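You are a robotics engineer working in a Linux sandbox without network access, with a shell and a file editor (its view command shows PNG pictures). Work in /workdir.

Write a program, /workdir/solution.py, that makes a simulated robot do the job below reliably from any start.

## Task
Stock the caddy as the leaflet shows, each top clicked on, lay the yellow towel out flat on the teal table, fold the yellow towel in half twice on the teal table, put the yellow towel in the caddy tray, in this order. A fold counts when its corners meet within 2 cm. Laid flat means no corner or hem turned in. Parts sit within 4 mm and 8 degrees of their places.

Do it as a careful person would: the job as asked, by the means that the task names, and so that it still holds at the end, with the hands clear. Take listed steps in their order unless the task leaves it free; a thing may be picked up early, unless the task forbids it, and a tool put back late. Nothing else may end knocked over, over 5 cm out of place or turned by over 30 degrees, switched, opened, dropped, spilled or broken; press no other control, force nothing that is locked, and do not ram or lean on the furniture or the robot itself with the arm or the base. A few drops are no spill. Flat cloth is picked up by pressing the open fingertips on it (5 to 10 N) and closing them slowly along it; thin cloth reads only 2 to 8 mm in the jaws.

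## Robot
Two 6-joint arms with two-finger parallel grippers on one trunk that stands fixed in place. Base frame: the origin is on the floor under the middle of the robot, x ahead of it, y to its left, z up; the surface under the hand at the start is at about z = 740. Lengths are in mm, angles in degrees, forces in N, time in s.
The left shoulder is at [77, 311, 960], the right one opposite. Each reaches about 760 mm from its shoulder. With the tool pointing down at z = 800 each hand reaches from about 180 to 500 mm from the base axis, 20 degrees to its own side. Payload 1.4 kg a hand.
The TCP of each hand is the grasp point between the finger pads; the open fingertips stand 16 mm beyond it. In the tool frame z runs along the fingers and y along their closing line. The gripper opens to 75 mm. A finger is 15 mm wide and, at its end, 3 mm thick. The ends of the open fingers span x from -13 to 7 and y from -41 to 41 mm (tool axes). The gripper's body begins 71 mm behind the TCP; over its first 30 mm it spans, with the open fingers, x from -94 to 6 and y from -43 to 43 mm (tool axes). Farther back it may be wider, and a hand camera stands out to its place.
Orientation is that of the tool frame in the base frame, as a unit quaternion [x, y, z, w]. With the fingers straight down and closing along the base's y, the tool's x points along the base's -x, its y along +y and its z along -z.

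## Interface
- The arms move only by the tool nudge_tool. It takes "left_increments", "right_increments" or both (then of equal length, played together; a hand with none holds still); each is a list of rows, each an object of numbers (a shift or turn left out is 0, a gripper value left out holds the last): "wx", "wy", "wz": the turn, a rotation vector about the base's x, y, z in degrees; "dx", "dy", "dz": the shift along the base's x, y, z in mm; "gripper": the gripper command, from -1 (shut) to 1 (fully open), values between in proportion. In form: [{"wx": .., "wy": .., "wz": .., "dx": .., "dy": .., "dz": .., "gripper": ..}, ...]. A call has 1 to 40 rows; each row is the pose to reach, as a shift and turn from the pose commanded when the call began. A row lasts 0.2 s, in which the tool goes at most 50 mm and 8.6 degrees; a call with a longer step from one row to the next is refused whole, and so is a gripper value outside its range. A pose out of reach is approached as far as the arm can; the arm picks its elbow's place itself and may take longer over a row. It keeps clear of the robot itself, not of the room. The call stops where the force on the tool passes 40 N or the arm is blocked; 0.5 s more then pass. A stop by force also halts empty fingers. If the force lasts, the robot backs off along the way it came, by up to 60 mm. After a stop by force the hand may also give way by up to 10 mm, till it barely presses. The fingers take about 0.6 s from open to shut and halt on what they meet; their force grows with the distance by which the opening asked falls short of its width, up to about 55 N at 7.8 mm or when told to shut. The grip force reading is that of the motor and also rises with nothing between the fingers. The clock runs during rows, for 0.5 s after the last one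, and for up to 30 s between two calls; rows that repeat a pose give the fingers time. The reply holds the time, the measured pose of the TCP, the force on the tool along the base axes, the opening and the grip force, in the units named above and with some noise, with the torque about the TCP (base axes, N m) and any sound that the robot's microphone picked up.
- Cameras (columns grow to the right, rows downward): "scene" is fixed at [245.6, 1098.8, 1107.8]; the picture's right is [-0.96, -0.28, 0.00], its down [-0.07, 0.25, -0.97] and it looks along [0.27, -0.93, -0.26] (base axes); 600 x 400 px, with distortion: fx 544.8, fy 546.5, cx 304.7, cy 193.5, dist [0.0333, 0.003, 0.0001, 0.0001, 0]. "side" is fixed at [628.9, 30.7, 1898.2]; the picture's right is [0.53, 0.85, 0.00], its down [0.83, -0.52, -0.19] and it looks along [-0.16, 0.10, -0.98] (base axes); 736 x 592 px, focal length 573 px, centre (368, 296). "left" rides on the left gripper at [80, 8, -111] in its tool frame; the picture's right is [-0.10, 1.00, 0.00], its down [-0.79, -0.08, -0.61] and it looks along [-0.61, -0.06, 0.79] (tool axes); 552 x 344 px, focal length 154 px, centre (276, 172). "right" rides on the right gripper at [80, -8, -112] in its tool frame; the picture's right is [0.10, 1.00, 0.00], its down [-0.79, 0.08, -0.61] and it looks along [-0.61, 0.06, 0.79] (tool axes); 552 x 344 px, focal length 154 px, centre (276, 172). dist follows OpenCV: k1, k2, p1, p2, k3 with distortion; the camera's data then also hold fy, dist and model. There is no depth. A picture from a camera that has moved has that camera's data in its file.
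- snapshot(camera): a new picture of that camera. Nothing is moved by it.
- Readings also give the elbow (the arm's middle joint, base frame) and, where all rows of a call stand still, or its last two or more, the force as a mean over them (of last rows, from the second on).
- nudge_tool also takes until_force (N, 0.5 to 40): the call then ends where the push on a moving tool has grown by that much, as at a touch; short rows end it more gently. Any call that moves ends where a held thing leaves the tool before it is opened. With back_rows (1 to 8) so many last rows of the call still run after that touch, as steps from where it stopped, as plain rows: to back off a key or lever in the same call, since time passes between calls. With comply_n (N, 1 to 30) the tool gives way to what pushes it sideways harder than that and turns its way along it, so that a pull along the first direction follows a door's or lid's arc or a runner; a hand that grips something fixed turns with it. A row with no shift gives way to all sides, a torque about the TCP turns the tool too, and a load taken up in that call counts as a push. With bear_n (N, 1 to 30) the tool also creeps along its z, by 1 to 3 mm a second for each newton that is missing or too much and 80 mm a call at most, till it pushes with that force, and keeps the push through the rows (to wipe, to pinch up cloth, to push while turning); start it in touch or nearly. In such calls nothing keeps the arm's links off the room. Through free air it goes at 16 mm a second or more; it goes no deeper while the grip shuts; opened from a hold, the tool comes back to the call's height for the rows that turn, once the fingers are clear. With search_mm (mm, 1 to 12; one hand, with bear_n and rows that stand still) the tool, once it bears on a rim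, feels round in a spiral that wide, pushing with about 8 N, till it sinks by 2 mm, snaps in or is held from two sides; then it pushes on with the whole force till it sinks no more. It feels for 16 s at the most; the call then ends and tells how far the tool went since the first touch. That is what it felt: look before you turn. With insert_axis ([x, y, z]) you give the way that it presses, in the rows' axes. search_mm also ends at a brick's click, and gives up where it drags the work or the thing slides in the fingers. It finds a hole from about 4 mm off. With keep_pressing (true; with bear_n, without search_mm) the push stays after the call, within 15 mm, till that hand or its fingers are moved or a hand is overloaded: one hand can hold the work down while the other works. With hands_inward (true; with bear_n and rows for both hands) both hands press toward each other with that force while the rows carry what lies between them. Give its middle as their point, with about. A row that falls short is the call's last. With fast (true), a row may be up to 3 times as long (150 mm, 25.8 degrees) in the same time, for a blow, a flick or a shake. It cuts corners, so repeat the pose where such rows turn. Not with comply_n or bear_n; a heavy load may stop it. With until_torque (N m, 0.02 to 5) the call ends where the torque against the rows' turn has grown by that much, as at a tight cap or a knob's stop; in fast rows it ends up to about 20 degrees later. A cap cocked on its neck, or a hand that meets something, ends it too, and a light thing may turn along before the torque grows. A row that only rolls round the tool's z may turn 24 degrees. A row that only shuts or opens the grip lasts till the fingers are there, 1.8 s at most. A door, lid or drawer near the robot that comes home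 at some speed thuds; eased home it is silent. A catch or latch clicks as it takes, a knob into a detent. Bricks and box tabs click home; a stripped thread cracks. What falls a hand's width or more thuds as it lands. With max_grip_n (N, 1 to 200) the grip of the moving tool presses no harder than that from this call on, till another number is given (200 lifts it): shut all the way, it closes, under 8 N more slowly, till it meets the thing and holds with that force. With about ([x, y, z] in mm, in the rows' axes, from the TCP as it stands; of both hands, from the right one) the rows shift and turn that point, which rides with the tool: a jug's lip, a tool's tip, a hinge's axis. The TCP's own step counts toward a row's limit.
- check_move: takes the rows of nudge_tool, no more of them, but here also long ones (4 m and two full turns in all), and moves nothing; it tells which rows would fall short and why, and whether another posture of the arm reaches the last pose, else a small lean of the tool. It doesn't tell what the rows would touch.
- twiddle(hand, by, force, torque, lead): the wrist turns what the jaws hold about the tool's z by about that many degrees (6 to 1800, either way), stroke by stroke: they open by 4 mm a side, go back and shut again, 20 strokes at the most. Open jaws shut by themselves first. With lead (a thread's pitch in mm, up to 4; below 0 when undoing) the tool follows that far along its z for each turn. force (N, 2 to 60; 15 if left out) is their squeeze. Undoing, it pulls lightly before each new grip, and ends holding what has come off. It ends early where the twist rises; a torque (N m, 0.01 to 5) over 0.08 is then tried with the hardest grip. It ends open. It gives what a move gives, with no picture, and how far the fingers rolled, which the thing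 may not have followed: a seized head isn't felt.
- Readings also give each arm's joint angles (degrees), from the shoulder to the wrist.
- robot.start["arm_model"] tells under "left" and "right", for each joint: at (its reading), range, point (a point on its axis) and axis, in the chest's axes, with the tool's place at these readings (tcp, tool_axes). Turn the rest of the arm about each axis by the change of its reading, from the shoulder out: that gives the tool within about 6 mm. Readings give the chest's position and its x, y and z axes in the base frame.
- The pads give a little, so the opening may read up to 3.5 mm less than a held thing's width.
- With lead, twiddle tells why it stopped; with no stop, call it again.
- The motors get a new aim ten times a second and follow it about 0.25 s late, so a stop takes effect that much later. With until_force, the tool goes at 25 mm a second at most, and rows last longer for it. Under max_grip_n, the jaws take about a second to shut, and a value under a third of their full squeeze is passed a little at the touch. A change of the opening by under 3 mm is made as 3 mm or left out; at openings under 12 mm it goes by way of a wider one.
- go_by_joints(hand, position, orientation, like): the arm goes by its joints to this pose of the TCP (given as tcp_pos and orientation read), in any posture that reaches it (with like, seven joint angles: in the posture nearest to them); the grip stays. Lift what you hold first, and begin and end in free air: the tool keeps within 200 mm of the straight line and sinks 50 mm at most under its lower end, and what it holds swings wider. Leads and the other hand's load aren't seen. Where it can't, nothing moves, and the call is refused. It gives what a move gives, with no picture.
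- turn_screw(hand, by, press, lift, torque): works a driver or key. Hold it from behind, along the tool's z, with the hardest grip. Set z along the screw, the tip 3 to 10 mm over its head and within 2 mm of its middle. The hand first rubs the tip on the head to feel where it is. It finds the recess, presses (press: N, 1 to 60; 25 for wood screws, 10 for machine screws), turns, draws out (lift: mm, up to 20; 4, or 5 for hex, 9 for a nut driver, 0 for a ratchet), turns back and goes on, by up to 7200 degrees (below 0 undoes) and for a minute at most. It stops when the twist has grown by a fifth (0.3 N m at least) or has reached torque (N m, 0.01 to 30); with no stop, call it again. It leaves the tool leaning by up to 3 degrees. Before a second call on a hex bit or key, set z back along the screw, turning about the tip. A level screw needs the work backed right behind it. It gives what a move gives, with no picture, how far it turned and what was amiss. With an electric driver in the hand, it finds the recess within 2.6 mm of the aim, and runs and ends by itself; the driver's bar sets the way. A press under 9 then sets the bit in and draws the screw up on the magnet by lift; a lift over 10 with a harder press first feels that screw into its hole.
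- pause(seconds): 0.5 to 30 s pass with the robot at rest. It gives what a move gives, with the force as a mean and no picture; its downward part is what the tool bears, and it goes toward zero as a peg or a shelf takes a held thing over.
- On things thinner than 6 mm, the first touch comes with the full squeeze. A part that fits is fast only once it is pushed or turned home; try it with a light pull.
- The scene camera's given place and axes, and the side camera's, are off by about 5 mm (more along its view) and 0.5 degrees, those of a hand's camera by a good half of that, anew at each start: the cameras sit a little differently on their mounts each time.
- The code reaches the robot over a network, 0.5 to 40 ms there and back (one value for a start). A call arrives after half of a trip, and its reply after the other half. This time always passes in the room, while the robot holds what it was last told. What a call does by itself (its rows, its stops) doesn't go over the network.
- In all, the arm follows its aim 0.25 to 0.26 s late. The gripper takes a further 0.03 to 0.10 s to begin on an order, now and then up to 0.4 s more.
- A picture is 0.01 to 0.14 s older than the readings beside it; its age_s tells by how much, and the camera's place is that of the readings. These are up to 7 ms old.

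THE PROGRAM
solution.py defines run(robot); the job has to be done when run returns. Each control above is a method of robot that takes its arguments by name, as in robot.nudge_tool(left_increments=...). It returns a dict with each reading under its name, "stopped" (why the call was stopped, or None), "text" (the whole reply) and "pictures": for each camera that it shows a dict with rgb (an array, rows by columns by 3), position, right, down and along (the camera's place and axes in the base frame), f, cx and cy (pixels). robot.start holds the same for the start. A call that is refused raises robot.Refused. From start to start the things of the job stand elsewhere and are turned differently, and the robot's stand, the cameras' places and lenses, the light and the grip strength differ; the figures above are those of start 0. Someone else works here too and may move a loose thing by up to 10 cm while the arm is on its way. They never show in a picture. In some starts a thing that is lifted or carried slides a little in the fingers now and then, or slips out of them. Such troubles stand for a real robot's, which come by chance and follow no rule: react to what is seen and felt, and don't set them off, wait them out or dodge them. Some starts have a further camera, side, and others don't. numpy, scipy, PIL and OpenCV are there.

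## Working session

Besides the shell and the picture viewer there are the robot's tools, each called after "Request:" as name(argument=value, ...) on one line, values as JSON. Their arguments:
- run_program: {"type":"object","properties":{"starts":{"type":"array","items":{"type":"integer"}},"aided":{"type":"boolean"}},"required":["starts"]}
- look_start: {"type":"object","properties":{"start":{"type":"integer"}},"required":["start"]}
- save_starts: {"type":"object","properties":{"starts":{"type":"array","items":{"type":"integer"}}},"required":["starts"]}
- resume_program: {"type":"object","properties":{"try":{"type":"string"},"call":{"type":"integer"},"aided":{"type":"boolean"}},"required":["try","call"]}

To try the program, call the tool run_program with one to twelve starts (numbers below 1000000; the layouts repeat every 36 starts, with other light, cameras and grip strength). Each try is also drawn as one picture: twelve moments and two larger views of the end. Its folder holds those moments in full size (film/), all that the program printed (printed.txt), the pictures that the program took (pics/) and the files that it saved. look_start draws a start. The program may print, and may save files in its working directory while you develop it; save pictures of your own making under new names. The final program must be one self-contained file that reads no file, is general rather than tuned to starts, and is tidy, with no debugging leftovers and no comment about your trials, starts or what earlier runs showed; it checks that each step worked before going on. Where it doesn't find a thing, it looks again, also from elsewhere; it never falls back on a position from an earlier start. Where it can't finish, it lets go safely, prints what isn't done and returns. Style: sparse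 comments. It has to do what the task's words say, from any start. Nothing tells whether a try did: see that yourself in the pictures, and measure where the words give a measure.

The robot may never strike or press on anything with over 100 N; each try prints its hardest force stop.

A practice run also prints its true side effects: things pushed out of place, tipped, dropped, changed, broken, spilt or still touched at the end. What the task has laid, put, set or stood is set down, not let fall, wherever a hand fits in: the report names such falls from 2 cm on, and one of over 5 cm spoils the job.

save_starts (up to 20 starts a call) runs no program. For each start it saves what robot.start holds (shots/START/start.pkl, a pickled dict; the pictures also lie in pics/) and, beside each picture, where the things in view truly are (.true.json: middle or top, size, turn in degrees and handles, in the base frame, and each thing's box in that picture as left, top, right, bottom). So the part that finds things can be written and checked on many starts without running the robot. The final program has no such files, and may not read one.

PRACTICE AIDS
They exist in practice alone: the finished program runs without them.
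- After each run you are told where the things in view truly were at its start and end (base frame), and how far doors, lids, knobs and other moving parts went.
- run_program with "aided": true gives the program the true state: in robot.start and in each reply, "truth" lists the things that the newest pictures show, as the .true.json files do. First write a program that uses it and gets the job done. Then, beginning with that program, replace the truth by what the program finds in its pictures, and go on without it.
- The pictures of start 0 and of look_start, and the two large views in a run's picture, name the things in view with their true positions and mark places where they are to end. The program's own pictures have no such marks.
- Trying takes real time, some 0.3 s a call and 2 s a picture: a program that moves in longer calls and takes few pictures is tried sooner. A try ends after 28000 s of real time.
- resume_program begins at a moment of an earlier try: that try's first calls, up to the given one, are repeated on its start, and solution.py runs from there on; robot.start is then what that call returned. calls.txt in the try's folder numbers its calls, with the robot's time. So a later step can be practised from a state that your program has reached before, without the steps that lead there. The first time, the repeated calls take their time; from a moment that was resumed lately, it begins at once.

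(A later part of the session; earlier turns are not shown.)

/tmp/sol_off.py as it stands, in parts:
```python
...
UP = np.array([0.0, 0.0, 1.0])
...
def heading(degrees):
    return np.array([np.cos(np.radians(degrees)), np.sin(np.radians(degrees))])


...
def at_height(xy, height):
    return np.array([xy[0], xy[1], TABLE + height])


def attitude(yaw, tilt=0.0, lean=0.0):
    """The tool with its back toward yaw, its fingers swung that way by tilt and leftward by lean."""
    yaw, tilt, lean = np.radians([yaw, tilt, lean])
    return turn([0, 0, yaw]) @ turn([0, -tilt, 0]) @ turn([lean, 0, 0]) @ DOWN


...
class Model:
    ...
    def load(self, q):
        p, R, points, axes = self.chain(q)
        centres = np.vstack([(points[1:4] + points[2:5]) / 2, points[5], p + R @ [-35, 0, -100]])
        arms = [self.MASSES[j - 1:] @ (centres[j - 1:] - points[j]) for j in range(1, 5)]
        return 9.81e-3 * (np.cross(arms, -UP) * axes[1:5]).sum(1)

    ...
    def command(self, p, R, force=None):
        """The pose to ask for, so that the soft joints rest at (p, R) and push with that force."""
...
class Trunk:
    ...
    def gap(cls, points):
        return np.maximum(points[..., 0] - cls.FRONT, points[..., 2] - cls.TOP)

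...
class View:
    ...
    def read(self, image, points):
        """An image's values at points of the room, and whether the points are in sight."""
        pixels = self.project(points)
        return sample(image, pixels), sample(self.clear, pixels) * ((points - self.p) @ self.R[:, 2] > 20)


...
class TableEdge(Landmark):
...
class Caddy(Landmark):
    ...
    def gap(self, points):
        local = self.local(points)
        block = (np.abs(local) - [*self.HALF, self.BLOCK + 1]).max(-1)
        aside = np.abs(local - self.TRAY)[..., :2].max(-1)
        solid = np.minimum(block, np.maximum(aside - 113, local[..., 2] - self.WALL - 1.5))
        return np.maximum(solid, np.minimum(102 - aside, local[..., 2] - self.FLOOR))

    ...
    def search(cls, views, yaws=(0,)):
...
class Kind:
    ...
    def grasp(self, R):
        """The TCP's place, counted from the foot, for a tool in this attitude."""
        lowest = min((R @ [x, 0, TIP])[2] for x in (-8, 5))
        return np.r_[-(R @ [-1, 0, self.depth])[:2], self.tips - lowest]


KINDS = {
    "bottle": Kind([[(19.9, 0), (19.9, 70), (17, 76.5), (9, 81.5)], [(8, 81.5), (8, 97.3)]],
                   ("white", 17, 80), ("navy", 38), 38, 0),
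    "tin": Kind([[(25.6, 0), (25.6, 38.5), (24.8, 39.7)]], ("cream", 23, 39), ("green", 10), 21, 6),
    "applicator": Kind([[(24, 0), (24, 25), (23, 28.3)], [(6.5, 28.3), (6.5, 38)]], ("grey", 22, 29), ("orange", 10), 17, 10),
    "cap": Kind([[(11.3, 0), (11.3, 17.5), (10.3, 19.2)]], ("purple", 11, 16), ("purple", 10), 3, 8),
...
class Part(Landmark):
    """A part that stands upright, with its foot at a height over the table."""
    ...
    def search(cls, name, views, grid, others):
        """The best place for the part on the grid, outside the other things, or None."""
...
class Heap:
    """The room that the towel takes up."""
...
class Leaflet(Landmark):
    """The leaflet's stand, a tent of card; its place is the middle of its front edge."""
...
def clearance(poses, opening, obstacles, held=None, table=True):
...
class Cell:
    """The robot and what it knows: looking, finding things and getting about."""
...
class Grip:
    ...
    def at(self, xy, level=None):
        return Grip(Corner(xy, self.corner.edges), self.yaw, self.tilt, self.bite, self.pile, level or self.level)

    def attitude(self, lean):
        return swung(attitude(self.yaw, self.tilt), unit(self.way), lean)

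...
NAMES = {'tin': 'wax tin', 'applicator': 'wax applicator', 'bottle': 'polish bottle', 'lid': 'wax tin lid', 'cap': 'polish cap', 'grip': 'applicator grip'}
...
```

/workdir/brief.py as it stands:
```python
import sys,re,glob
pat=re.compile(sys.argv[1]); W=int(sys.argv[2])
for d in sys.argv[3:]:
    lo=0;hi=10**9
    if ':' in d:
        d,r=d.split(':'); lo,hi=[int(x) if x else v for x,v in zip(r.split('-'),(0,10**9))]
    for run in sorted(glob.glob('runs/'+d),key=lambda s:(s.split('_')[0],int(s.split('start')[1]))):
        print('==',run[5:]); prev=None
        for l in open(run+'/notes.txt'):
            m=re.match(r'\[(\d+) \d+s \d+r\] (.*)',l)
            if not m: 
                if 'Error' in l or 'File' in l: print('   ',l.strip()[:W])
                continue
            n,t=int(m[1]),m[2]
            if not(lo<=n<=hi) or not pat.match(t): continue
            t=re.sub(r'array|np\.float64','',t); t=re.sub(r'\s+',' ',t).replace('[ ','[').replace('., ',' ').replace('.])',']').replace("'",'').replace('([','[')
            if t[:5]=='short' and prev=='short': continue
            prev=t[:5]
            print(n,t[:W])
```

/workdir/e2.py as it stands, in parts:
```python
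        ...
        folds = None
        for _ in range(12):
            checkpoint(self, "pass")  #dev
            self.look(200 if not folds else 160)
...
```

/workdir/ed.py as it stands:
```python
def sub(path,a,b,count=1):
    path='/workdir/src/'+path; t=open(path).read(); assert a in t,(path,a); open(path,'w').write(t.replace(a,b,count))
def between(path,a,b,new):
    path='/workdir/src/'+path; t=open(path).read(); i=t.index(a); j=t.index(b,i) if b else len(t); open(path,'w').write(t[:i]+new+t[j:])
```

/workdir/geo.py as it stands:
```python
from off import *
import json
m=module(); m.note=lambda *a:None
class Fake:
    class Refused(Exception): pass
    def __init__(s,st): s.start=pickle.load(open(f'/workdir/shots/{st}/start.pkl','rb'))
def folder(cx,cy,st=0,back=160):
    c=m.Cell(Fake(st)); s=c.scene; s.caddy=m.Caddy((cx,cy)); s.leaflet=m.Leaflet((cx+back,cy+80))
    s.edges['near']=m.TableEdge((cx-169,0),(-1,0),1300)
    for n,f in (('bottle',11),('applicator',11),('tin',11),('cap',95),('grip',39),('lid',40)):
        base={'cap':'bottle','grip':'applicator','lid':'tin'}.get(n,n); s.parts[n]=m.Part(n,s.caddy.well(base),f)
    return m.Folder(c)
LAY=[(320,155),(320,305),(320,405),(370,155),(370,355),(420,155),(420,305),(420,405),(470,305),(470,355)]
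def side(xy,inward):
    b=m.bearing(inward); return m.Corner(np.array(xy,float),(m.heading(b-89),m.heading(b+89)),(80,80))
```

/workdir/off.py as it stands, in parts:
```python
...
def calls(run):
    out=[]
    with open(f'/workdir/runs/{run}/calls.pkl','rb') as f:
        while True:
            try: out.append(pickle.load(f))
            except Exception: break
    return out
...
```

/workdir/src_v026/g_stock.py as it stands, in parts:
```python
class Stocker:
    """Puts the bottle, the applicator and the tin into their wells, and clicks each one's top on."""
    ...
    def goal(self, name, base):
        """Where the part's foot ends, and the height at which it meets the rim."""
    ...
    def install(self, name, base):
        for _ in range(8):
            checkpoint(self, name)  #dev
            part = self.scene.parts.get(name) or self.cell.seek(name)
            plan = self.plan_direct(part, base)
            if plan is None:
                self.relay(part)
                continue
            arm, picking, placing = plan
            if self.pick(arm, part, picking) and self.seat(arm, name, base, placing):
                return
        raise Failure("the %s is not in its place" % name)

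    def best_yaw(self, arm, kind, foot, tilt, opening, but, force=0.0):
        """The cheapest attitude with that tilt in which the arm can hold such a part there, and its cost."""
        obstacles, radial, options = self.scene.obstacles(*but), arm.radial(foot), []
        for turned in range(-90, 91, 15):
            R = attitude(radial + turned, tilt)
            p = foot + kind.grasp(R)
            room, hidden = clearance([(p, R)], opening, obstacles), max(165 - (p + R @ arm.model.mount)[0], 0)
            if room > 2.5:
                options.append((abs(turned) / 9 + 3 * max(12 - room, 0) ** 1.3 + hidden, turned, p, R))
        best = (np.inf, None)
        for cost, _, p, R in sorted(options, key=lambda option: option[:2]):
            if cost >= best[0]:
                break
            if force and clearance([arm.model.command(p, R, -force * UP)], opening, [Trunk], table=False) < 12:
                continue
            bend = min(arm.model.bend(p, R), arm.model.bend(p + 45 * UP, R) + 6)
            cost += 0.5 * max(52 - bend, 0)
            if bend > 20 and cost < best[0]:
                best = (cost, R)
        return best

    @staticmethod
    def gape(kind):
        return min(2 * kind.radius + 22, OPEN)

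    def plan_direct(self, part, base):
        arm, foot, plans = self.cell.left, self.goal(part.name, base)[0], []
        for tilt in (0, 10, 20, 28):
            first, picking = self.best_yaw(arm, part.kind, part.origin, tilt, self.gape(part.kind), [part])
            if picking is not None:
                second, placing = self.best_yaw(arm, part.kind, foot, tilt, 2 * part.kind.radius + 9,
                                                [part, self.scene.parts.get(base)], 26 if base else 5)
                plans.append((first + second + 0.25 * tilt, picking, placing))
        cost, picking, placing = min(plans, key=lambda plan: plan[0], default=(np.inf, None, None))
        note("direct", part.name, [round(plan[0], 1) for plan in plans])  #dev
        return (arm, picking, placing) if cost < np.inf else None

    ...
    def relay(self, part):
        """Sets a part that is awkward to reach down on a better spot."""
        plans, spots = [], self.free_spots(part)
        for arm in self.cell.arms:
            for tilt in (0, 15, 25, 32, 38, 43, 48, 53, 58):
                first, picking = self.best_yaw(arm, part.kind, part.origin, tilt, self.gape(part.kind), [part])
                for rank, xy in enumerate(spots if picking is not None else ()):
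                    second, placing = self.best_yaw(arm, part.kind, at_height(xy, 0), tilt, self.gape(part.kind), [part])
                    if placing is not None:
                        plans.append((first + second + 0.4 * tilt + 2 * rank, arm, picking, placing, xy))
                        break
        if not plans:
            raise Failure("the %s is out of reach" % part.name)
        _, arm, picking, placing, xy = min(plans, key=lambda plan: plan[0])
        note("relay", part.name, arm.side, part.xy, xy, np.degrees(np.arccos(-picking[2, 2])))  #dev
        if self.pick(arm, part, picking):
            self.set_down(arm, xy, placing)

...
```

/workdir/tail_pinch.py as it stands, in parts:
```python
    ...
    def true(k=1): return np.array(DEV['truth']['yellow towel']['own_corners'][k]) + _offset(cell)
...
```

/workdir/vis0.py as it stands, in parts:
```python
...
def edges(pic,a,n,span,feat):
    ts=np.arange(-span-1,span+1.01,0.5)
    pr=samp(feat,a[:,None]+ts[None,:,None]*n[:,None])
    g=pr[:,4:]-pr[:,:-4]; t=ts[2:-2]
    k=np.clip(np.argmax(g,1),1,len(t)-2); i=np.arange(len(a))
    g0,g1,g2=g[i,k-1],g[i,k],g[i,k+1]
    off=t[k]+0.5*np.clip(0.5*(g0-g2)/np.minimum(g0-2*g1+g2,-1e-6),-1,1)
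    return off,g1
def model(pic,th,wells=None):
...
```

```bash
cd /workdir; python3 - <<'EOF'
import re,glob
for run in sorted(glob.glob('runs/026_*')):
    L=open(f'{run}/notes.txt').read().splitlines()
    I=[k for k,l in enumerate(L) if 'checkpoint stow' in l]
    if not I: continue
    i=I[-1]
    print('==',run)
    sh=[l for l in L[:i] if '] shape' in l][-1]
    for l in [sh]+L[i:]:
        if re.search(r'\] (shape|take |taken|carried|in tray|end)',l):
            l=re.sub(r'array|np\.float64','',l); l=re.sub(r'\s+',' ',l); print(re.sub(r'^\[(\d+) .*?r\]',r'\1',l)[:150])
EOF
python3 brief.py 'shape' 150 '027_start*' | grep -E "==|open 0\.2" | awk '{ if ($1=="==") print; else print $1,$(NF-7),$(NF-6),$(NF-1),$NF}' | paste -sd' ' | sed 's/==/\n==/g'; sed -n '/def into_tray/,/def on_caddy/p' src_v026/j_fold.py;  sed -n '/def stow/,/def on_caddy/p' src_v026/j_fold.py | head -5
```

```text
== runs/026_start0
409 shape (250 -157 21) (245 -147 13) (254 -142 3) (264 -134 3) open 0.27 top 40.00 area 0.27 SPREAD 26.93
412 take left yaw -157 tilt 22 al 0.97 bite 50 [ 306.4 -130.6] moved [ 2.6 -0.7] angle 178 true 3 at [-45.1 -2.8 3. ]
416 taken [('left', 10.6, ([ 324., -181., 13.]))] (256 -181 46) (266 -164 10) (277 -166 5) (293 -174 3)
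421 carried [('left', 9.9, ([399., 253., 267.]))] (362 199 281) (348 235 261) (359 248 256) (371 259 259)
423 in tray [('left', 8.9, ([419., 367., 30.]))] (398 302 38) (381 343 62) (388 358 54) (408 377 56)
428 end (346 433 36) (346 440 30) (357 443 29) (381 442 13) open 0.23 top 54.00 area 0.27 SPREAD 36.14
432 taken [('left', 7.9, ([419., 340., 21.]))] (366 422 32) (357 434 19) (361 443 18) (383 442 12)
444 shape (482 -16 3) (471 -58 26) (403 -71 3) (417 -85 3) open 0.21 top 56.00 area 0.20 SPREAD 96.26
447 take right yaw 60 tilt 0 al 0.97 bite 29.00 [398. -70.9] moved [-0.5 0.3] angle 84 true 2 at [ 5.3 -0.6 3. ]
451 taken [('right', 0.0, ([421., -81., 9.]))] (482 -16 3) (470 -58 24) (403 -72 3) (417 -85 2)
455 shape (482 -16 3) (471 -57 25) (404 -76 3) (420 -89 3) open 0.20 top 55.00 area 0.21 SPREAD 98.41
458 take right yaw 63 tilt 0 al 0.97 bite 29.00 [401.3 -76.7] moved [-0.6 1.2] angle 91 true 2 at [ 3.1 -0.6 3. ]
462 taken [('right', 1.7, ([425., -86., 9.]))] (482 -16 3) (470 -58 24) (410 -80 4) (419 -89 2)
467 shape (482 -16 3) (470 -57 24) (401 -71 3) (413 -86 3) open 0.21 top 55.00 area 0.22 SPREAD 98.29
470 take right yaw 60 tilt 0 al 0.97 bite 29.00 [396.9 -69.9] moved [-0.4 -0.7] angle 91 true 2 at [ 4.3 -0.6 3. ]
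474 taken [('right', 2.3, ([421., -81., 9.]))] (481 -15 3) (469 -58 22) (420 -79 14) (412 -87 2)
484 shape (410 33 3) (382 0 21) (307 9 8) (315 -11 3) open 0.21 top 55.00 area 0.21 SPREAD 105.76
488 take left yaw 40 tilt 0 al 0.97 bite 29.00 [303.6 9.8] moved [0.9 0.9] angle 94 true 2 at [ 2.3 -1.9 8. ]
488 take right yaw 98 tilt 37 al 0.87 bite 36.00 [549.1 -52.3] moved [-1.9 5.8] angle 113 true 0 at [-137.4 79.3 3. ]
493 taken [('left', 3.3, ([323., -8., 11.])), ('right', 4.0, ([520., -40., 13.]))] (413 39 3) (385 4 19) (323 -8 26) (314 -10 3)
523 shape (431 16 3) (392 -6 23) (300 24 10) (298 -11 4) open 0.24 top 47.00 area 0.23 SPREAD 135.71
526 take left yaw -34 tilt 18 al 1.00 bite 36.00 [487. 20.2] moved [ 1.3 -1.1] angle 110 true 0 at [-57.5 -3.2 3. ]
530 taken [('left', 4.0, ([474., -8., 15.]))] (435 17 3) (395 -3 20) (300 23 11) (298 -11 4)
535 shape (444 73 3) (408 50 3) (302 28 4) (300 -7 7) open 0.28 top 41.00 area 0.28 SPREAD 164.73
539 take left yaw 36 tilt 0 al 0.97 bite 36.00 [299.2 27.8] moved [-1.8 0.2] angle 84 true 2 at [ 4.4 -0.2 4. ]
539 take right yaw 88 tilt 37 al 0.87 bite 36.00 [570.8 -40.8] moved [-11.4 13.9] angle 136 true 0 at [-115.6 99.7 3. ]
544 taken [('left', 2.0, ([319., 3., 11.])), ('right', 4.3, ([532., -14., 15.]))] (442 74 3) (408 48 3) (317 2 14) (306 -15 3)
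567 shape (466 -230 3) (416 -183 6) (637 30 4) (605 8 11) open 0.35 top 49.00 area 0.38 SPREAD 311.19
571 take left yaw -23 tilt 43 al 0.97 bite 36.00 [643.3 26.3] moved [ 0.6 -3.6] angle 53 true 2 at [-7. 7.1 4. ]
571 take right yaw -74 tilt 0 al 0.97 bite 29.00 [ 412.9 -184.1] moved [-0.6 -1.9] angle 93 true 1 at [3.4 2.8 6. ]
577 taken [('left', 2.6, ([630., -9., 9.])), ('right', 3.6, ([ 437., -183., 8.]))] (466 -230 3) (437 -180 15) (625 -4 16) (606 11 14)
== runs/026_start1
259 shape (239 -156 21) (229 -150 10) (239 -150 9) (238 -148 3) open 0.27 top 41.00 area 0.26 SPREAD 11.66
262 take left yaw -153 tilt 22 al 0.97 bite 50 [ 293.1 -134.7] moved [-0.2 0.3] angle 178 true 2 at [-53.6 -16. 9. ]
266 taken [('left', 10.4, ([ 311., -181., 13.]))] (253 -180 52) (256 -167 8) (267 -170 9) (265 -167 3)
271 carried [('left', 9.7, ([303., 255., 270.]))] (261 216 287) (253 249 260) (265 253 260) (265 273 263)
273 in tray [('left', 8.8, ([376., 353., 98.]))] (334 321 82) (330 367 96) (344 368 100) (344 379 118)
278 end (354 477 32) (382 486 17) (423 444 40) (417 473 32) open 0.26 top 70.00 area 0.26 SPREAD 76.49
282 taken [('left', 4.1, ([360., 353., 19.]))] (337 444 49) (363 471 27) (421 440 40) (414 469 33)
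288 shape (492 -79 19) (453 -27 3) (317 -145 3) (372 58 3) open 0.37 top 37.00 area 0.36 SPREAD 210.32
292 take left yaw -59 tilt 43 al 0.71 bite 36.00 [606.4 -60.3] moved [-2.7 -8.3] angle 106 true 0 at [-111.4 -10.7 19. ]
292 take right yaw -18 tilt 0 al 1.00 bite 36.00 [ 307.6 -158.8] moved [ 8.3 -5.5] angle 83 true 2 at [ 1.4 18.9 3. ]
297 taken [('left', 6.9, ([576., -75., 11.])), ('right', 3.6, ([ 326., -131., 11.]))] (493 -78 19) (452 -27 3) (311 -129 8) (379 69 3)
320 shape (493 7 17) (384 -36 3) (589 -264 3) (341 -72 3) open 0.49 top 34.00 area 0.49 SPREAD 313.64
324 take left yaw 35 tilt 0 al 0.50 bite 34.00 [337.5 -72.7] moved [ 1. -0.4] angle 92 true 3 at [2.9 0.8 3. ]
324 take right yaw 22 tilt 18 al 0.97 bite 36.00 [ 586. -268.7] moved [ 7.2 -4.9] angle 71 true 2 at [-3.9 9.3 3. ]
329 taken [('left', 3.4, ([361., -85., 8.])), ('right', 4.3, ([ 578., -246., 8.]))] (492 6 15) (382 -41 3) (578 -247 8) (361 -85 16)
344 shape (610 48 4) (574 -275 12) (252 -246 3) (287 77 8) open 1.00 top 12.00 area 0.99 SPREAD 463.25
348 take left yaw -34 tilt 31 al 0.97 bite 29.00 [612.9 51.2] moved [-1.9 -3.9] angle 92 true 0 at [-0.7 0.4 4. ]
348 take right yaw 25 tilt 18 al 0.97 bite 29.00 [ 578.9 -279. ] moved [-1. 1.4] angle 91 true 1 at [-3.6 2.2 12. ]
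353 taken [('left', 3.0, ([594., 27., 8.])), ('right', 3.4, ([ 562., -255., 7.]))] (589 32 12) (563 -255 18) (253 -247 3) (288 77 8)
361 shape (293 78 13) (253 -239 12) (251 -246 3) (285 77 6) open 0.51 top 17.00 area 0.51 SPREAD 326.71
364 take right yaw -4 tilt 10 al 1.00 bite 44 [ 305.9 -259.3] moved [1.2 3.4] angle 178 true 1 at [-53.7 16.5 12. ]
368 taken [('right', 4.3, ([ 311., -212., 13.]))] (292 75 13) (282 -185 48) (269 -201 41) (284 75 6)
373 bends [125, 129, 124, 120, 109, 93, 90] 25.14 bite 46.00 goal [ 320.2 -139.7] end [ 319.6 -169.7] swing 5.18 twist -3.18
== runs/026_start12
293 shape (246 -132 4) (242 -139 24) (247 -132 16) (253 -129 9) open 0.26 top 36.00 area 0.26 SPREAD 14.87
296 take left yaw -11 tilt 12 al 0.97 bite 50 [ 310.2 -126.8] moved [ 0.5 -0.1] angle 178 true 3 at [-57.4 -2.3 9. ]
300 taken [('left', 11.2, ([ 307., -176., 13.]))] (263 -131 5) (249 -141 34) (259 -133 16) (271 -131 11)
304 carried [('left', 10.2, ([347., 160., 271.]))] (301 208 272) (274 166 293) (289 196 285) (307 204 278)
306 in tray [('left', 9.9, ([351., 283., 20.]))] (302 319 11) (287 312 32) (297 322 19) (311 325 13)
311 end (297 319 11) (280 310 29) (288 320 21) (301 326 15) open 0.25 top 44.00 area 0.26 SPREAD 26.40
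== runs/026_start18
245 shape (258 -158 22) (266 -143 14) (261 -146 9) (258 -144 3) open 0.26 top 39.00 area 0.27 SPREAD 17.00
248 take left yaw -157 tilt 22 al 0.97 bite 50 [ 321.4 -130.4] moved [-0.4 0.3] angle 178 true 1 at [-54.5 -12.5 14. ]
252 taken [('left', 9.0, ([ 335., -179., 13.]))] (267 -170 34) (285 -154 20) (287 -155 6) (286 -162 3)
257 carried [('left', 8.5, ([391., 359., 267.]))] (355 307 268) (350 324 280) (345 351 261) (345 371 270)
260 in tray [('left', 8.5, ([447., 448., 112.]))] (387 428 100) (392 422 123) (413 449 144) (420 458 148)
== runs/026_start27
275 shape (321 -133 3) (321 -142 29) (322 -131 15) (324 -132 10) open 0.26 top 34.00 area 0.26 SPREAD 11.05
278 take left yaw -10 tilt 22 al 0.97 bite 50 [ 384.7 -124.7] moved [ 2. -1.1] angle 178 true 3 at [-62.6 -6. 10. ]
282 taken [('left', 11.0, ([ 386., -175., 11.]))] (340 -132 3) (325 -141 28) (336 -130 10) (345 -130 7)
287 carried [('left', 10.4, ([448., 311., 268.]))] (412 361 257) (381 326 297) (398 353 281) (411 357 269)
289 in tray [('left', 10.1, ([451., 432., 23.]))] (420 473 11) (392 467 43) (406 476 20) (416 475 16)
294 end (417 481 11) (382 466 41) (390 479 26) (399 481 21) open 0.25 top 47.00 area 0.26 SPREAD 38.08
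== runs/026_start4
319 shape (326 -136 22) (305 -133 16) (309 -131 11) (311 -131 3) open 0.27 top 39.00 area 0.26 SPREAD 21.21
322 take left yaw -9 tilt 22 al 0.97 bite 50 [ 373.6 -123.5] moved [1. 0.2] angle 178 true 0 at [-49.1 -13.2 22. ]
326 taken [('left', 8.6, ([ 376., -173., 13.]))] (333 -147 41) (322 -131 18) (327 -128 7) (332 -131 3)
331 carried [('left', 8.3, ([448., 259., 268.]))] (401 263 301) (391 294 283) (400 302 275) (453 302 233)
333 in tray [('left', 7.9, ([453., 381., 24.]))] (415 411 52) (401 420 27) (409 423 15) (444 392 11)
338 end (406 415 29) (391 414 13) (396 422 11) (443 392 12) open 0.25 top 42.00 area 0.26 SPREAD 56.46
== runs/026_start5
384 shape (248 -174 47) (231 -133 22) (232 -137 9) (239 -137 4) open 0.26 top 47.00 area 0.26 SPREAD 44.38
387 take left yaw -155 tilt 22 al 0.97 bite 50 [ 297.5 -123.7] moved [-2.7 3.3] angle 178 true 3 at [-55.8 -16.5 4. ]
391 taken [('left', 11.3, ([ 310., -168., 13.]))] (260 -189 56) (254 -142 10) (259 -146 6) (263 -148 3)
396 carried [('left', 10.3, ([349., 299., 269.]))] (340 239 269) (294 284 277) (305 306 256) (306 312 255)
398 in tray [('left', 10.3, ([385., 403., 148.]))] (357 375 108) (330 383 160) (348 424 169) (352 432 175)
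403 end (340 386 43) (320 461 46) (291 481 26) (304 426 17) open 0.21 top 91.00 area 0.26 SPREAD 106.89
407 taken [('left', 11.0, ([380., 397., 19.]))] (334 386 48) (322 423 33) (296 486 27) (304 424 16)
413 shape (542 -129 48) (428 -54 28) (412 -86 3) (424 -16 17) open 0.25 top 61.00 area 0.26 SPREAD 163.38
417 take left yaw -129 tilt 0 al 1.00 bite 36.00 [430.2 -10.4] moved [-8.5 -2.1] angle 115 true 3 at [ 2.4 -3.4 17. ]
422 taken [('left', 7.9, ([449., -32., 17.]))] (547 -134 40) (435 -56 33) (407 -87 13) (444 -34 20)
427 shape (432 -95 18) (312 22 27) (293 -14 3) (323 52 8) open 0.26 top 45.00 area 0.26 SPREAD 183.00
== runs/026_start6
264 shape (238 -145 23) (248 -130 8) (245 -140 8) (246 -137 3) open 0.27 top 40.00 area 0.26 SPREAD 18.03
267 take left yaw -158 tilt 22 al 0.97 bite 50 [ 310.6 -124.4] moved [-0.8 0.4] angle 178 true 1 at [-61.6 -5.7 8. ]
271 taken [('left', 11.8, ([ 320., -170., 9.]))] (249 -154 22) (270 -142 4) (268 -152 7) (274 -149 2)
275 carried [('left', 11.0, ([360., 200., 270.]))] (292 165 275) (309 203 255) (311 195 254) (318 217 248)
277 in tray [('left', 9.7, ([365., 319., 31.]))] (340 242 51) (321 319 57) (319 314 53) (310 346 40)
282 end (278 341 51) (287 361 23) (288 345 21) (295 378 11) open 0.24 top 66.00 area 0.26 SPREAD 40.72

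== 027_start7 264 open 0.26 SPREAD 14.42 
== 027_start8 385 open 0.27 SPREAD 7.62 
== 027_start9 319 open 0.26 SPREAD 15.65 
== 027_start10 262 open 0.26 SPREAD 17.00 
== 027_start11 258 open 0.27 SPREAD 14.14 
== 027_start13 
== 027_start14 278 open 0.26 SPREAD 19.24 
== 027_start16 
== 027_start17 
== 027_start20 
== 027_start28 296 open 0.27 SPREAD 24.08 
== 027_start33 196 open 0.28 SPREAD 281.19 308 open 0.27 SPREAD 29.07
    def stow(self):
        """Lifts the folded towel by its four left hems, and lays it into the tray with the crease first.

        Returns whether it was lifted.
        """
```

```bash
cd /workdir; cat tail_stow.py; cat build.py; cat t52.py; cat ed.py; python3 - <<'EOF'
from off import *
c=calls('027_start8')
for n in (385,404):
    for k in range(n,0,-1):
        t=[x for x in c[k][2].get('truth',[]) if x['name']=='yellow towel']
        if t: print(k,t[0]); break
print([ (x['name'],x['centre']) for x in c[0][2]['truth']])
EOF
ls runs/027_start8/state*; tail -3 runs/027_start8/calls.txt
```

```text
def revive(robot, table):
    start = int(os.getcwd().split('start')[1].split('_')[0])
    run, n = table[start]
    h = restore('/workdir/runs/%s_start%d/state_%04d.pkl' % (run, start, n), robot)
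    for arm in h.cell.arms:
        if arm.model.limits.shape == (6, 2): arm.model.limits = (arm.model.limits + np.radians([1, -1])).T
    return h, start


def rel(h, arm, tag, scene=False):
    keep(tag.replace(' ', ''), h.rig.call('snapshot', camera='scene' if scene else arm.side)['pictures']['scene' if scene else arm.side]['rgb'])
    c, t = _towel(h); tip = h.tip(arm) - [0, 0, TABLE]
    note(tag, 'tip', tip.round(), 'w', arm.width, _flat(c - [tip[0], tip[1], 0]), 'spread', max(norm((a - b)[:2]) for a in c for b in c), 'top', t['top_z'] - TABLE)


def trial(robot):
    h, start = revive(robot, {1: ('016', 250)})
    h.look(130)
    arm, aside, bite = h.right, -18, 50
    creases = lambda shape: [Corner(side.xy + aside * side.edges[0], side.edges, side.lengths) for side in h.middles(shape)]
    crease = min(creases(h.shape), key=lambda side: side.xy[1])
    h.cell.park(h.left)
    grip = h.take({arm: h.grips(arm, crease, bite, 0.99, leans=(14, 42))[0][1]}, creases)[arm]
    rel(h, arm, 'pinched')
    inward = grip.corner.inward
    at = lambda s, z, lean=42: tip_pose(grip.anchor + s * inward, z, grip.attitude(lean))
    h.carry({arm: [at(12, 50, 40), at(40, 95, 35), at(70, 140, 25), at(90, 200, 10), at(160, 200, 0)]}, 24, 2)
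    rel(h, arm, 'hang', True)
    rel(h, arm, 'hang')
    h.carry({arm: [at(156, 135, 0), at(104, 124, 10), at(62, 104, 25), at(30, 74, 38), at(10, 42), at(0, 14)]}, 12)
    rel(h, arm, 'laid')
    h.slip_off(arm, -inward, 40, 0.5)
    rel(h, arm, 'released')
import sys,glob,re
def text(final=False,tail=None):
    s=''.join(open(f).read() for f in sorted(glob.glob('/workdir/src/[a-y]_*.py')))
    if final: return ''.join(l for l in s.splitlines(True) if '#dev' not in l)
    return s+open('/workdir/src/z_dev.py').read()+(open(tail).read() if tail else '')
if __name__=='__main__':
    a=sys.argv[1:]
    open('/workdir/solution.py','w').write(text('final' in a,a[0] if a and a[0]!='final' else None))
from geo import *
class S:
    def __init__(s,c,w,h,rot=0):
        u,v=m.heading(rot),m.heading(rot+90); s.outline=np.array([c+a*w/2*u+b*h/2*v for a,b in((-1,-1),(1,-1),(1,1),(-1,1))]); s.area=w*h; s.centre=np.array(c)
    box=m.Shape.box
for cx,cy in LAY:
    f=folder(cx,cy); limit,far=f.bounds(); out=[(cx,cy),int(limit),int(far)]
    log=[]
    def carry(c,pace=0,rest=1):
        for a,P in c.items(): log.append((min(int(a.model.bend(*p)) for p in P),max(int(a.model.bend(*p)) for p in P),int(f.room(P,12))))
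        return True
    f.carry=carry; f.slip_off=lambda *a,**k:None; f.take_one=lambda arm,o,r=None:(log.append('y%d t%d'%(o[0][1].yaw,o[0][1].tilt)),o[0][1])[1] if o else log.append('NONE')
    m.held=lambda *a:None; f.snap=lambda a:None; f.cell.recheck_caddy=lambda v:None
    f.shape=S(np.array([far-250,limit-185.]),168,334); f.last=f.shape.centre; f.draw_aside(); c=f.last
    f.shape=S(c,168,334); f.fold_again()
    f.shape=S(c+[0,82],168,172); f.stow(); print(*out,c.round(),log)
def sub(path,a,b,count=1):
    path='/workdir/src/'+path; t=open(path).read(); assert a in t,(path,a); open(path,'w').write(t.replace(a,b,count))
def between(path,a,b,new):
    path='/workdir/src/'+path; t=open(path).read(); i=t.index(a); j=t.index(b,i) if b else len(t); open(path,'w').write(t[:i]+new+t[j:])
385 {'name': 'yellow towel', 'centre': [406.0, -227.0, 752.0], 'corners': [[327.0, -145.0, 752.0], [330.0, -309.0, 753.0], [489.0, -306.0, 749.0], [489.0, -150.0, 750.0]], 'top_z': 780.0, 'own_corners': [[330.0, -149.0, 756.0], [330.0, -152.0, 762.0], [331.0, -151.0, 743.0], [327.0, -145.0, 752.0]], 'lies_open': 0.27}
404 {'name': 'yellow towel', 'centre': [415.0, 364.0, 763.0], 'corners': [[319.0, 442.0, 754.0], [341.0, 285.0, 764.0], [496.0, 297.0, 757.0], [485.0, 443.0, 781.0]], 'top_z': 787.0, 'own_corners': [[320.0, 428.0, 759.0], [319.0, 442.0, 754.0], [354.0, 402.0, 767.0], [324.0, 417.0, 768.0]], 'lies_open': 0.26}
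runs/027_start8/state_0021.pkl
runs/027_start8/state_0035.pkl
runs/027_start8/state_0064.pkl
runs/027_start8/state_0085.pkl
runs/027_start8/state_0099.pkl
runs/027_start8/state_0120.pkl
runs/027_start8/state_0157.pkl
runs/027_start8/state_0209.pkl
runs/027_start8/state_0224.pkl
runs/027_start8/state_0250.pkl
runs/027_start8/state_0284.pkl
runs/027_start8/state_0310.pkl
runs/027_start8/state_0333.pkl
runs/027_start8/state_0353.pkl
runs/027_start8/state_0365.pkl
runs/027_start8/state_0371.pkl
runs/027_start8/state_0382.pkl
runs/027_start8/state_0385.pkl
403 666.9 s nudge_tool
404 666.9 s snapshot
405 669.2 s nudge_toolTraceback (most recent call last):
  File "<stdin>", line 7, in <module>
KeyError: 'centre'
```

```bash
cd /workdir; ls runs | grep -E "^0(1[5-9]|2[0-5])" | cut -d_ -f1 | uniq -c | paste -sd' '; for f in $(grep -l -E "\] (pinched|released|hang )" runs/*/notes.txt); do echo == $f; grep -E "\] (shape|take |pinched|released|hang|laid)" $f | sed -E 's/array|np.float64//g; s/ +/ /g' | cut -c1-190 | head -24; done
```

```text
      1 015       1 016       1 017       1 018       1 019       1 020       1 021       1 022       1 023       1 024       1 025
== runs/018_start1/notes.txt
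[253 376s 5r] shape (263 -249 9) (252 -249 3) (247 -239 19) (259 -244 13) open 0.27 top 40.00 area 0.27
[256 382s 15r] take left yaw -6 tilt 0 al 1.00 bite 48 [334.2 -91.9] moved [ 1.5 -1.3] angle 177 true 3 at [ -76.2 -151.1 13. ]
[263 394s 80r] hang 5 tip [ 310. -182. 164.] w 11.60 (-46 -5 33) (-49 22 24) (-67 -21 55) (-48 -20 42) spread 46.62 top 199.00
[265 401s 120r] hang 0 tip [310. 273. 198.] w 11.60 (-62 6 73) (-68 30 67) (-80 -21 95) (-62 -16 80) spread 52.39 top 231.00
[267 402s 132r] hang -25 tip [310. 273. 194.] w 11.30 (-66 17 71) (-72 41 68) (-83 -15 87) (-66 -4 75) spread 57.07 top 225.00
[269 404s 144r] hang 0 tip [310. 280. 196.] w 11.10 (-65 4 72) (-72 26 65) (-82 -27 93) (-63 -20 78) spread 53.94 top 226.00
[271 410s 178r] laid tip [309. 392. 21.] w 10.90 (-66 -122 22) (-71 -94 11) (-79 -111 34) (-59 -124 32) spread 32.31 top 52.00
[277 421s 257r] released tip [310. 413. 127.] w 39.60 (-67 -140 25) (-72 -115 11) (-80 -130 36) (-60 -142 33) spread 29.55 top 48.00
== runs/019_start1/notes.txt
[253 376s 5r] shape (263 -249 9) (252 -249 3) (247 -239 19) (259 -244 13) open 0.27 top 40.00 area 0.27
[256 382s 14r] take left yaw -6 tilt 0 al 1.00 bite 48 [334.3 -92. ] moved [ 2.1 -0.5] angle 178 true 3 at [ -76.9 -151.8 13. ]
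[263 399s 110r] hang tip [313. 234. 188.] w 10.40 (-53 -13 59) (-50 33 30) (-73 -33 80) (-46 -29 65) spread 69.89 top 222.00
[267 406s 152r] laid tip [309. 395. 22.] w 10.20 (-60 -125 19) (-51 -145 11) (-71 -117 24) (-50 -129 24) spread 34.41 top 51.00
[269 410s 169r] released tip [311. 414. 128.] w 39.60 (-62 -144 19) (-53 -164 11) (-74 -136 23) (-52 -149 24) spread 35.00 top 48.00
== runs/020_start1/notes.txt
[253 376s 5r] shape (263 -249 9) (252 -249 3) (247 -239 19) (259 -244 13) open 0.27 top 40.00 area 0.27
[256 383s 16r] take right yaw -2 tilt 0 al 1.00 bite 50 [ 319.4 -254.6] moved [3.4 1.3] angle 178 true 0 at [-59.3 3.9 9. ]
[261 391s 50r] pinched tip [ 327. -206. 13.] w 11.10 (-45 -37 11) (-52 -39 3) (-70 -31 29) (-56 -33 27) spread 25.71 top 48.00
[263 395s 78r] hang tip [329. -41. 197.] w 10.30 (-46 -28 212) (-51 -38 202) (-70 -9 229) (-56 -14 229) spread 34.67 top 239.00
[264 395s 79r] hang tip [329. -41. 197.] w 10.30 (-46 -28 212) (-50 -38 202) (-70 -9 229) (-56 -14 229) spread 35.23 top 239.00
[266 401s 118r] laid tip [ 324. -205. 13.] w 10.10 (-45 -33 5) (-57 -32 3) (-72 -29 27) (-54 -35 22) spread 27.29 top 48.00
[268 404s 135r] released tip [ 323. -224. 95.] w 39.80 (-56 -19 8) (-67 -13 3) (-77 -8 17) (-60 -17 13) spread 23.71 top 38.00
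```

```bash
cd /workdir; cat pics.py; ls runs/027_start10/*.png | tail -14; python3 - <<'EOF'
import cv2,glob,numpy as np
rows=[]
for st in (8,10,11):
    fs=sorted(glob.glob(f'runs/027_start{st}/0*.png'))
    pick=[[f for f in fs if t in f][-1] for t in ('taken_left','carried_left','intray_left')]
    ims=[cv2.resize(cv2.imread(f)[130:330,156:396],None,fx=2,fy=2,interpolation=cv2.INTER_CUBIC) for f in pick]
    e=cv2.imread([f for f in fs if 'end' in f][-1]); ims.append(cv2.resize(e[80:320,80:320],(400,400)))
    rows.append(np.hstack(ims))
cv2.imwrite('v/a.png',np.vstack(rows))
EOF
```

```text
import sys,glob,cv2,plot,os,numpy as np
# usage: pics.py cols width run:pattern[,pattern] ...   (hand pictures cropped to the middle)
cols,W=int(sys.argv[1]),int(sys.argv[2]); ims=[]
for a in sys.argv[3:]:
    run,pat=a.split(':')
    for f in sorted(f for p in pat.split(',') for f in glob.glob(f'runs/{run}/[0-9][0-9][0-9][0-9]_{p}.png')):
        im=cv2.imread(f)
        if im.shape[1]==552: im=im[:300,126:426]
        elif 'scene' in f: im=im[40:300,170:430]
        elif os.environ.get('Z'): z=int(os.environ['Z']); im=im[z:-z,z:-z]
        im=cv2.resize(im,(W,W),interpolation=cv2.INTER_CUBIC if W>im.shape[0] else cv2.INTER_AREA)
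        cv2.putText(im,run.split('start')[1]+':'+os.path.basename(f)[1:-4],(3,12),0,.42,(255,255,255)); ims.append(im)
cv2.imwrite('v/a.png',plot.tile(ims,cols))
runs/027_start10/0232_over_scene.png
runs/027_start10/0236_shape.png
runs/027_start10/0243_taken_right.png
runs/027_start10/0248_shape.png
runs/027_start10/0255_taken_right.png
runs/027_start10/0257_over_right.png
runs/027_start10/0258_over_scene.png
runs/027_start10/0262_shape.png
runs/027_start10/0269_taken_left.png
runs/027_start10/0273_carried_left.png
runs/027_start10/0274_carried_scene.png
runs/027_start10/0276_intray_left.png
runs/027_start10/0281_end.png
runs/027_start10/film.png
```

View /workdir/v/a.png

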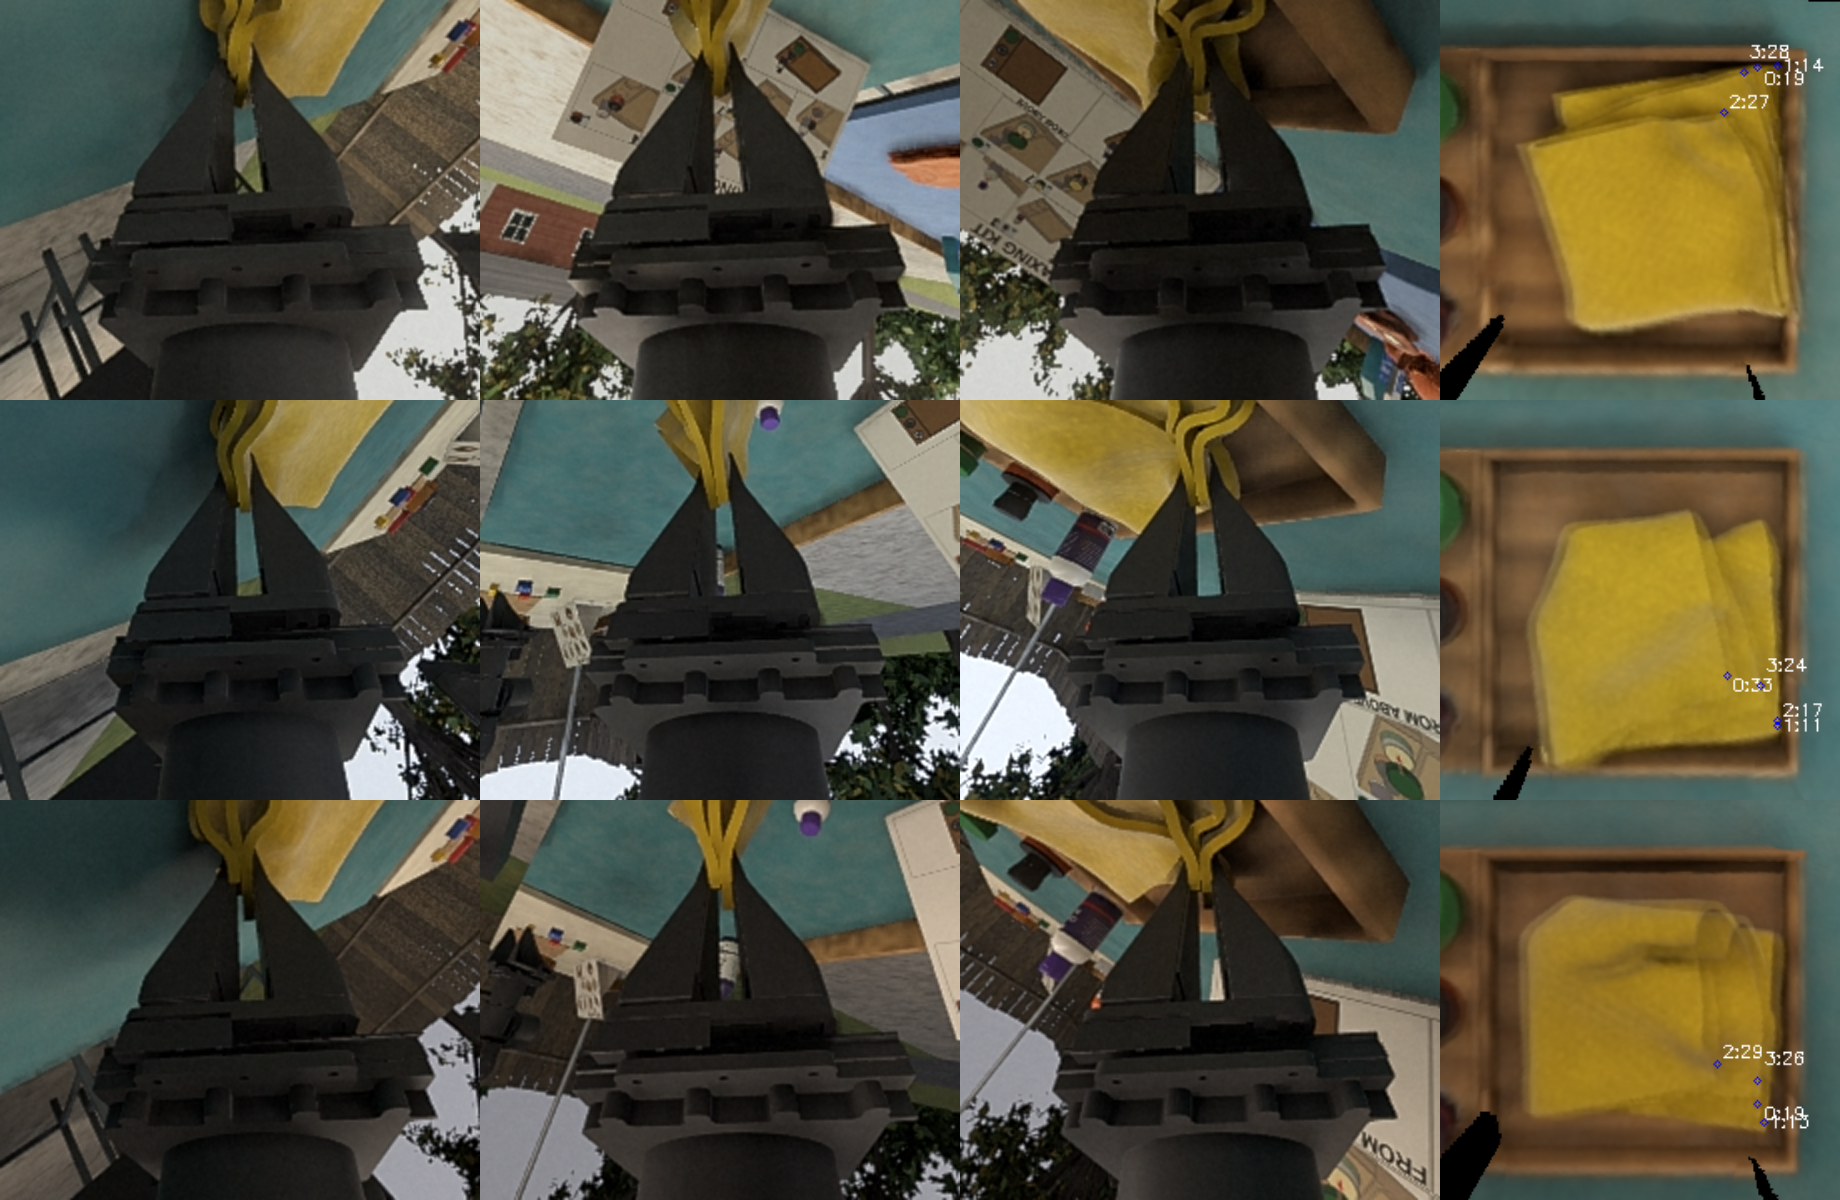

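```bash
cd /workdir; cp -r src src_v027; python3 - <<'EOF'
from ed import *
sub('g_stock.py','''        for _ in range(8):
            checkpoint''','''        for _ in range(12):
            checkpoint''')
between('g_stock.py','    def best_yaw','    @staticmethod\n    def gape','''    def best_yaw(self, arm, kind, foot, tilt, opening, but, force=0.0, least=20.0):
        """The cheapest attitude with that tilt in which the arm can hold such a part there, and its cost."""
        obstacles, radial, options = self.scene.obstacles(*but), arm.radial(foot), []
        for turned in range(-90, 91, 15):
            R = attitude(radial + turned, tilt)
            p = foot + kind.grasp(R)
            room, hidden = clearance([(p, R)], opening, obstacles), max(165 - (p + R @ arm.model.mount)[0], 0)
            if room > 2.5:
                options.append((abs(turned) / 9 + 3 * max(12 - room, 0) ** 1.3 + hidden, turned, p, R))
        best = (np.inf, None)
        for cost, _, p, R in sorted(options, key=lambda option: option[:2]):
            if cost >= best[0]:
                break
            room = clearance([arm.model.command(p, R, -force * UP)], opening, [Trunk], table=False) if force else 99
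            bend = min(arm.model.bend(p, R), arm.model.bend(p + 45 * UP, R) + 6)
            cost += 1.2 * max(52 - bend, 0) + 8 * max(14 - room, 0)
            if bend > least and room > 4 and cost < best[0]:
                best = (cost, R)
        return best

''')
sub('g_stock.py','''        for tilt in (0, 10, 20, 28):
            first, picking = self.best_yaw(arm, part.kind, part.origin, tilt, self.gape(part.kind), [part])
''','''        for tilt in (0, 10, 20, 28, -10):
            first, picking = self.best_yaw(arm, part.kind, part.origin, tilt, self.gape(part.kind), [part], least=42)
''')
sub('g_stock.py','first + second + 0.25 * tilt','first + second + 0.25 * abs(tilt)')
sub('g_stock.py','(0, 15, 25, 32, 38, 43, 48, 53, 58)','(0, 15, 25, 32, 38, 43, 48, 53, 58, -12, -20, -26)')
sub('g_stock.py','first + second + 0.4 * tilt + 2 * rank','first + second + 0.4 * abs(tilt) + 2 * rank')
EOF
cat > t54.py <<'EOF'
# offline: can every part be brought home in every layout (optionally after being moved)?
from geo import *
import glob
rng=np.random.default_rng(int(sys.argv[1])); move=float(sys.argv[2])
inv={v:k for k,v in m.NAMES.items()}
for st in range(int(sys.argv[3]),36,2):
    T={}
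    for f in glob.glob(f'shots/{st}/pics/*.true.json'):
        j=json.load(open(f))
        for t in (j if isinstance(j,list) else j.get('things',[])): T[t['name']]=t
    c=m.Cell(Fake(st)); s=c.scene; cx,cy=T['waxing caddy']['centre'][:2]; s.caddy=m.Caddy((cx,cy))
    s.edges['near']=m.TableEdge((cx-169,0),(-1,0),1300); s.leaflet=m.Leaflet((cx+165,cy+80))
    if 'yellow towel' in T: s.towel=m.Heap(np.array(T['yellow towel']['corners'])[:,:2])
    for n,t in T.items():
        if n in inv: s.parts[inv[n]]=m.Part(inv[n],t['centre'][:2])
    k=m.Stocker(c); out=[]
    if len(s.parts)<6: print(st,'missing',set(m.KINDS)-set(s.parts)); 
    k.pick=lambda arm,part,R:(setattr(k,'cur',(part.name,arm.side[0],int(round(np.degrees(np.arccos(-R[2,2])))))),True)[1]
    def sd(arm,xy,R): s.parts[k.cur[0]]=m.Part(k.cur[0],xy); out.append('relay%s%d'%k.cur[1:])
    k.set_down=sd
    def seat(arm,name,base,R):
        foot=k.goal(name,base)[0]; s.parts[name]=m.Part(name,foot,foot[2]-m.TABLE); out.append('t%d'%k.cur[2]); return True
    k.seat=seat; m.checkpoint=lambda *a:None
    for base,top in k.PAIRS:
        for name,b in((base,None),(top,base)):
            if name not in s.parts: s.parts[name]=m.Part(name,(cx,cy-300))
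            if move:
                for _ in range(50):
                    xy=s.parts[name].xy+move*rng.uniform(.5,1)*m.heading(rng.uniform(0,360))
                    if xy[0]>cx-169+35 and min(o.gap(m.at_height(xy,0)) for o in s.obstacles(s.parts[name]))>m.KINDS[name].radius+12: s.parts[name]=m.Part(name,xy); break
            out.append(name[:3]); at=s.parts[name].xy
            try: k.install(name,b)
            except m.Failure as e: out.append('FAIL(%s %s)'%(e,at.round())); k.cur=(name,'',0); seat(None,name,b,None)
    print(st,(cx,cy),' '.join(out),flush=True)
EOF
(timeout 550 python3 t54.py 0 0 0 > /tmp/o0.txt 2>&1 &  timeout 550 python3 t54.py 0 0 1 > /tmp/o1.txt 2>&1; wait); cat /tmp/o0.txt /tmp/o1.txt | cut -c1-200
```

```text
0 (420.0, 305.0) bot t10 cap t10 app FAIL(the applicator is out of reach [652. 172.]) t0 gri t20 tin t10 lid relayr38 t0
2 (370.0, 155.0) bot relayr48 t10 cap t10 app t28 gri relayr25 t20 tin relayr32 t10 lid t28
4 (470.0, 305.0) bot t20 cap relayr43 t20 app t10 gri relayl43 t20 tin t10 lid t28
6 (370.0, 255.0) bot relayr48 t0 cap t0 app t28 gri t20 tin t10 lid t0
8 (420.0, 305.0) bot relayr25 t0 cap t10 app relayr38 t10 gri t20 tin t10 lid relayl38 t0
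10 (370.0, 355.0) bot t20 cap t28 app t20 gri t20 tin t28 lid t0
12 (370.0, 205.0) bot t20 cap t0 app t28 gri t28 tin relayr43 t10 lid relayr25 t0
14 (420.0, 305.0) bot t20 cap t10 app t10 gri t20 tin relayl48 t10 lid FAIL(the lid is out of reach [615. 143.]) t0
16 (320.0, 255.0) bot relayr15 t0 cap t28 app t20 gri t28 tin t0 lid t10
18 (420.0, 405.0) bot t20 cap t0 app t10 gri t20 tin t10 lid relayl38 t0
20 (320.0, 405.0) bot t20 cap t0 app t10 gri t28 tin t0 lid t28
22 (420.0, 155.0) bot t20 cap t20 app relayr25 t20 gri relayr0 t20 tin t10 lid relayr25 t0
24 (420.0, 305.0) bot t10 cap t28 app t10 gri t20 tin relayl48 t10 lid t0
26 (420.0, 305.0) bot t10 cap t10 app t10 gri relayl38 t20 tin relayl53 t10 lid t20
28 (470.0, 355.0) bot t10 cap t20 app relayl48 t20 gri t20 tin t20 lid relayl38 t0
30 (320.0, 305.0) bot t0 cap t0 app t20 gri t28 tin t0 lid t28
32 (420.0, 255.0) bot t28 cap t10 app t20 gri t28 tin t10 lid relayr43 t0
34 (370.0, 355.0) bot t28 cap t0 app t20 gri t28 tin t0 lid t0
1 (320.0, 305.0) bot t0 cap t0 app t20 gri t0 tin t20 lid t10
3 (320.0, 355.0) bot t0 cap t0 app t10 gri relayl26 t10 tin t0 lid t10
5 (370.0, 355.0) bot t10 cap t0 app relayl38 t20 gri t20 tin t10 lid t0
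7 (370.0, 355.0) bot FAIL(the bottle is out of reach [549. 256.]) t0 cap t28 app t20 gri t20 tin t10 lid t0
9 (370.0, 255.0) bot relayr15 t10 cap t10 app t20 gri t20 tin t10 lid relayr43 t0
11 (370.0, 305.0) bot t10 cap t28 app t10 gri t20 tin t10 lid t0
13 (320.0, 205.0) bot FAIL(the bottle is out of reach [533.  64.]) t0 cap t0 app t20 gri relayl26 t0 tin t20 lid t10
15 (320.0, 155.0) bot t10 cap relayr15 t0 app t20 gri t10 tin t20 lid relayr0 t10
17 (370.0, 205.0) bot t28 cap t28 app relayr15 t10 gri t20 tin t10 lid t10
19 (420.0, 305.0) bot relayl38 t0 cap t10 app t10 gri relayr38 t20 tin t10 lid t10
21 (420.0, 305.0) bot t28 cap FAIL(the cap is out of reach [570. 185.]) t0 app t10 gri t20 tin t10 lid t20
23 (320.0, 305.0) bot t28 cap t0 app t20 gri t28 tin t0 lid t10
25 (370.0, 305.0) bot t28 cap t28 app t10 gri t20 tin t10 lid t0
27 (470.0, 355.0) bot relayl58 t10 cap t20 app t20 gri t20 tin t20 lid t28
29 (420.0, 305.0) bot t20 cap t28 app t10 gri t20 tin t10 lid t28
31 (320.0, 255.0) bot t20 cap t10 app t10 gri t28 tin relayr48 t0 lid t10
33 (420.0, 205.0) bot relayr43 t10 cap t20 app t10 gri relayr25 t20 tin t28 lid t28
35 (420.0, 355.0) bot FAIL(the bottle is out of reach [617. 225.]) t0 cap t20 app t28 gri t20 tin t10 lid t10
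```

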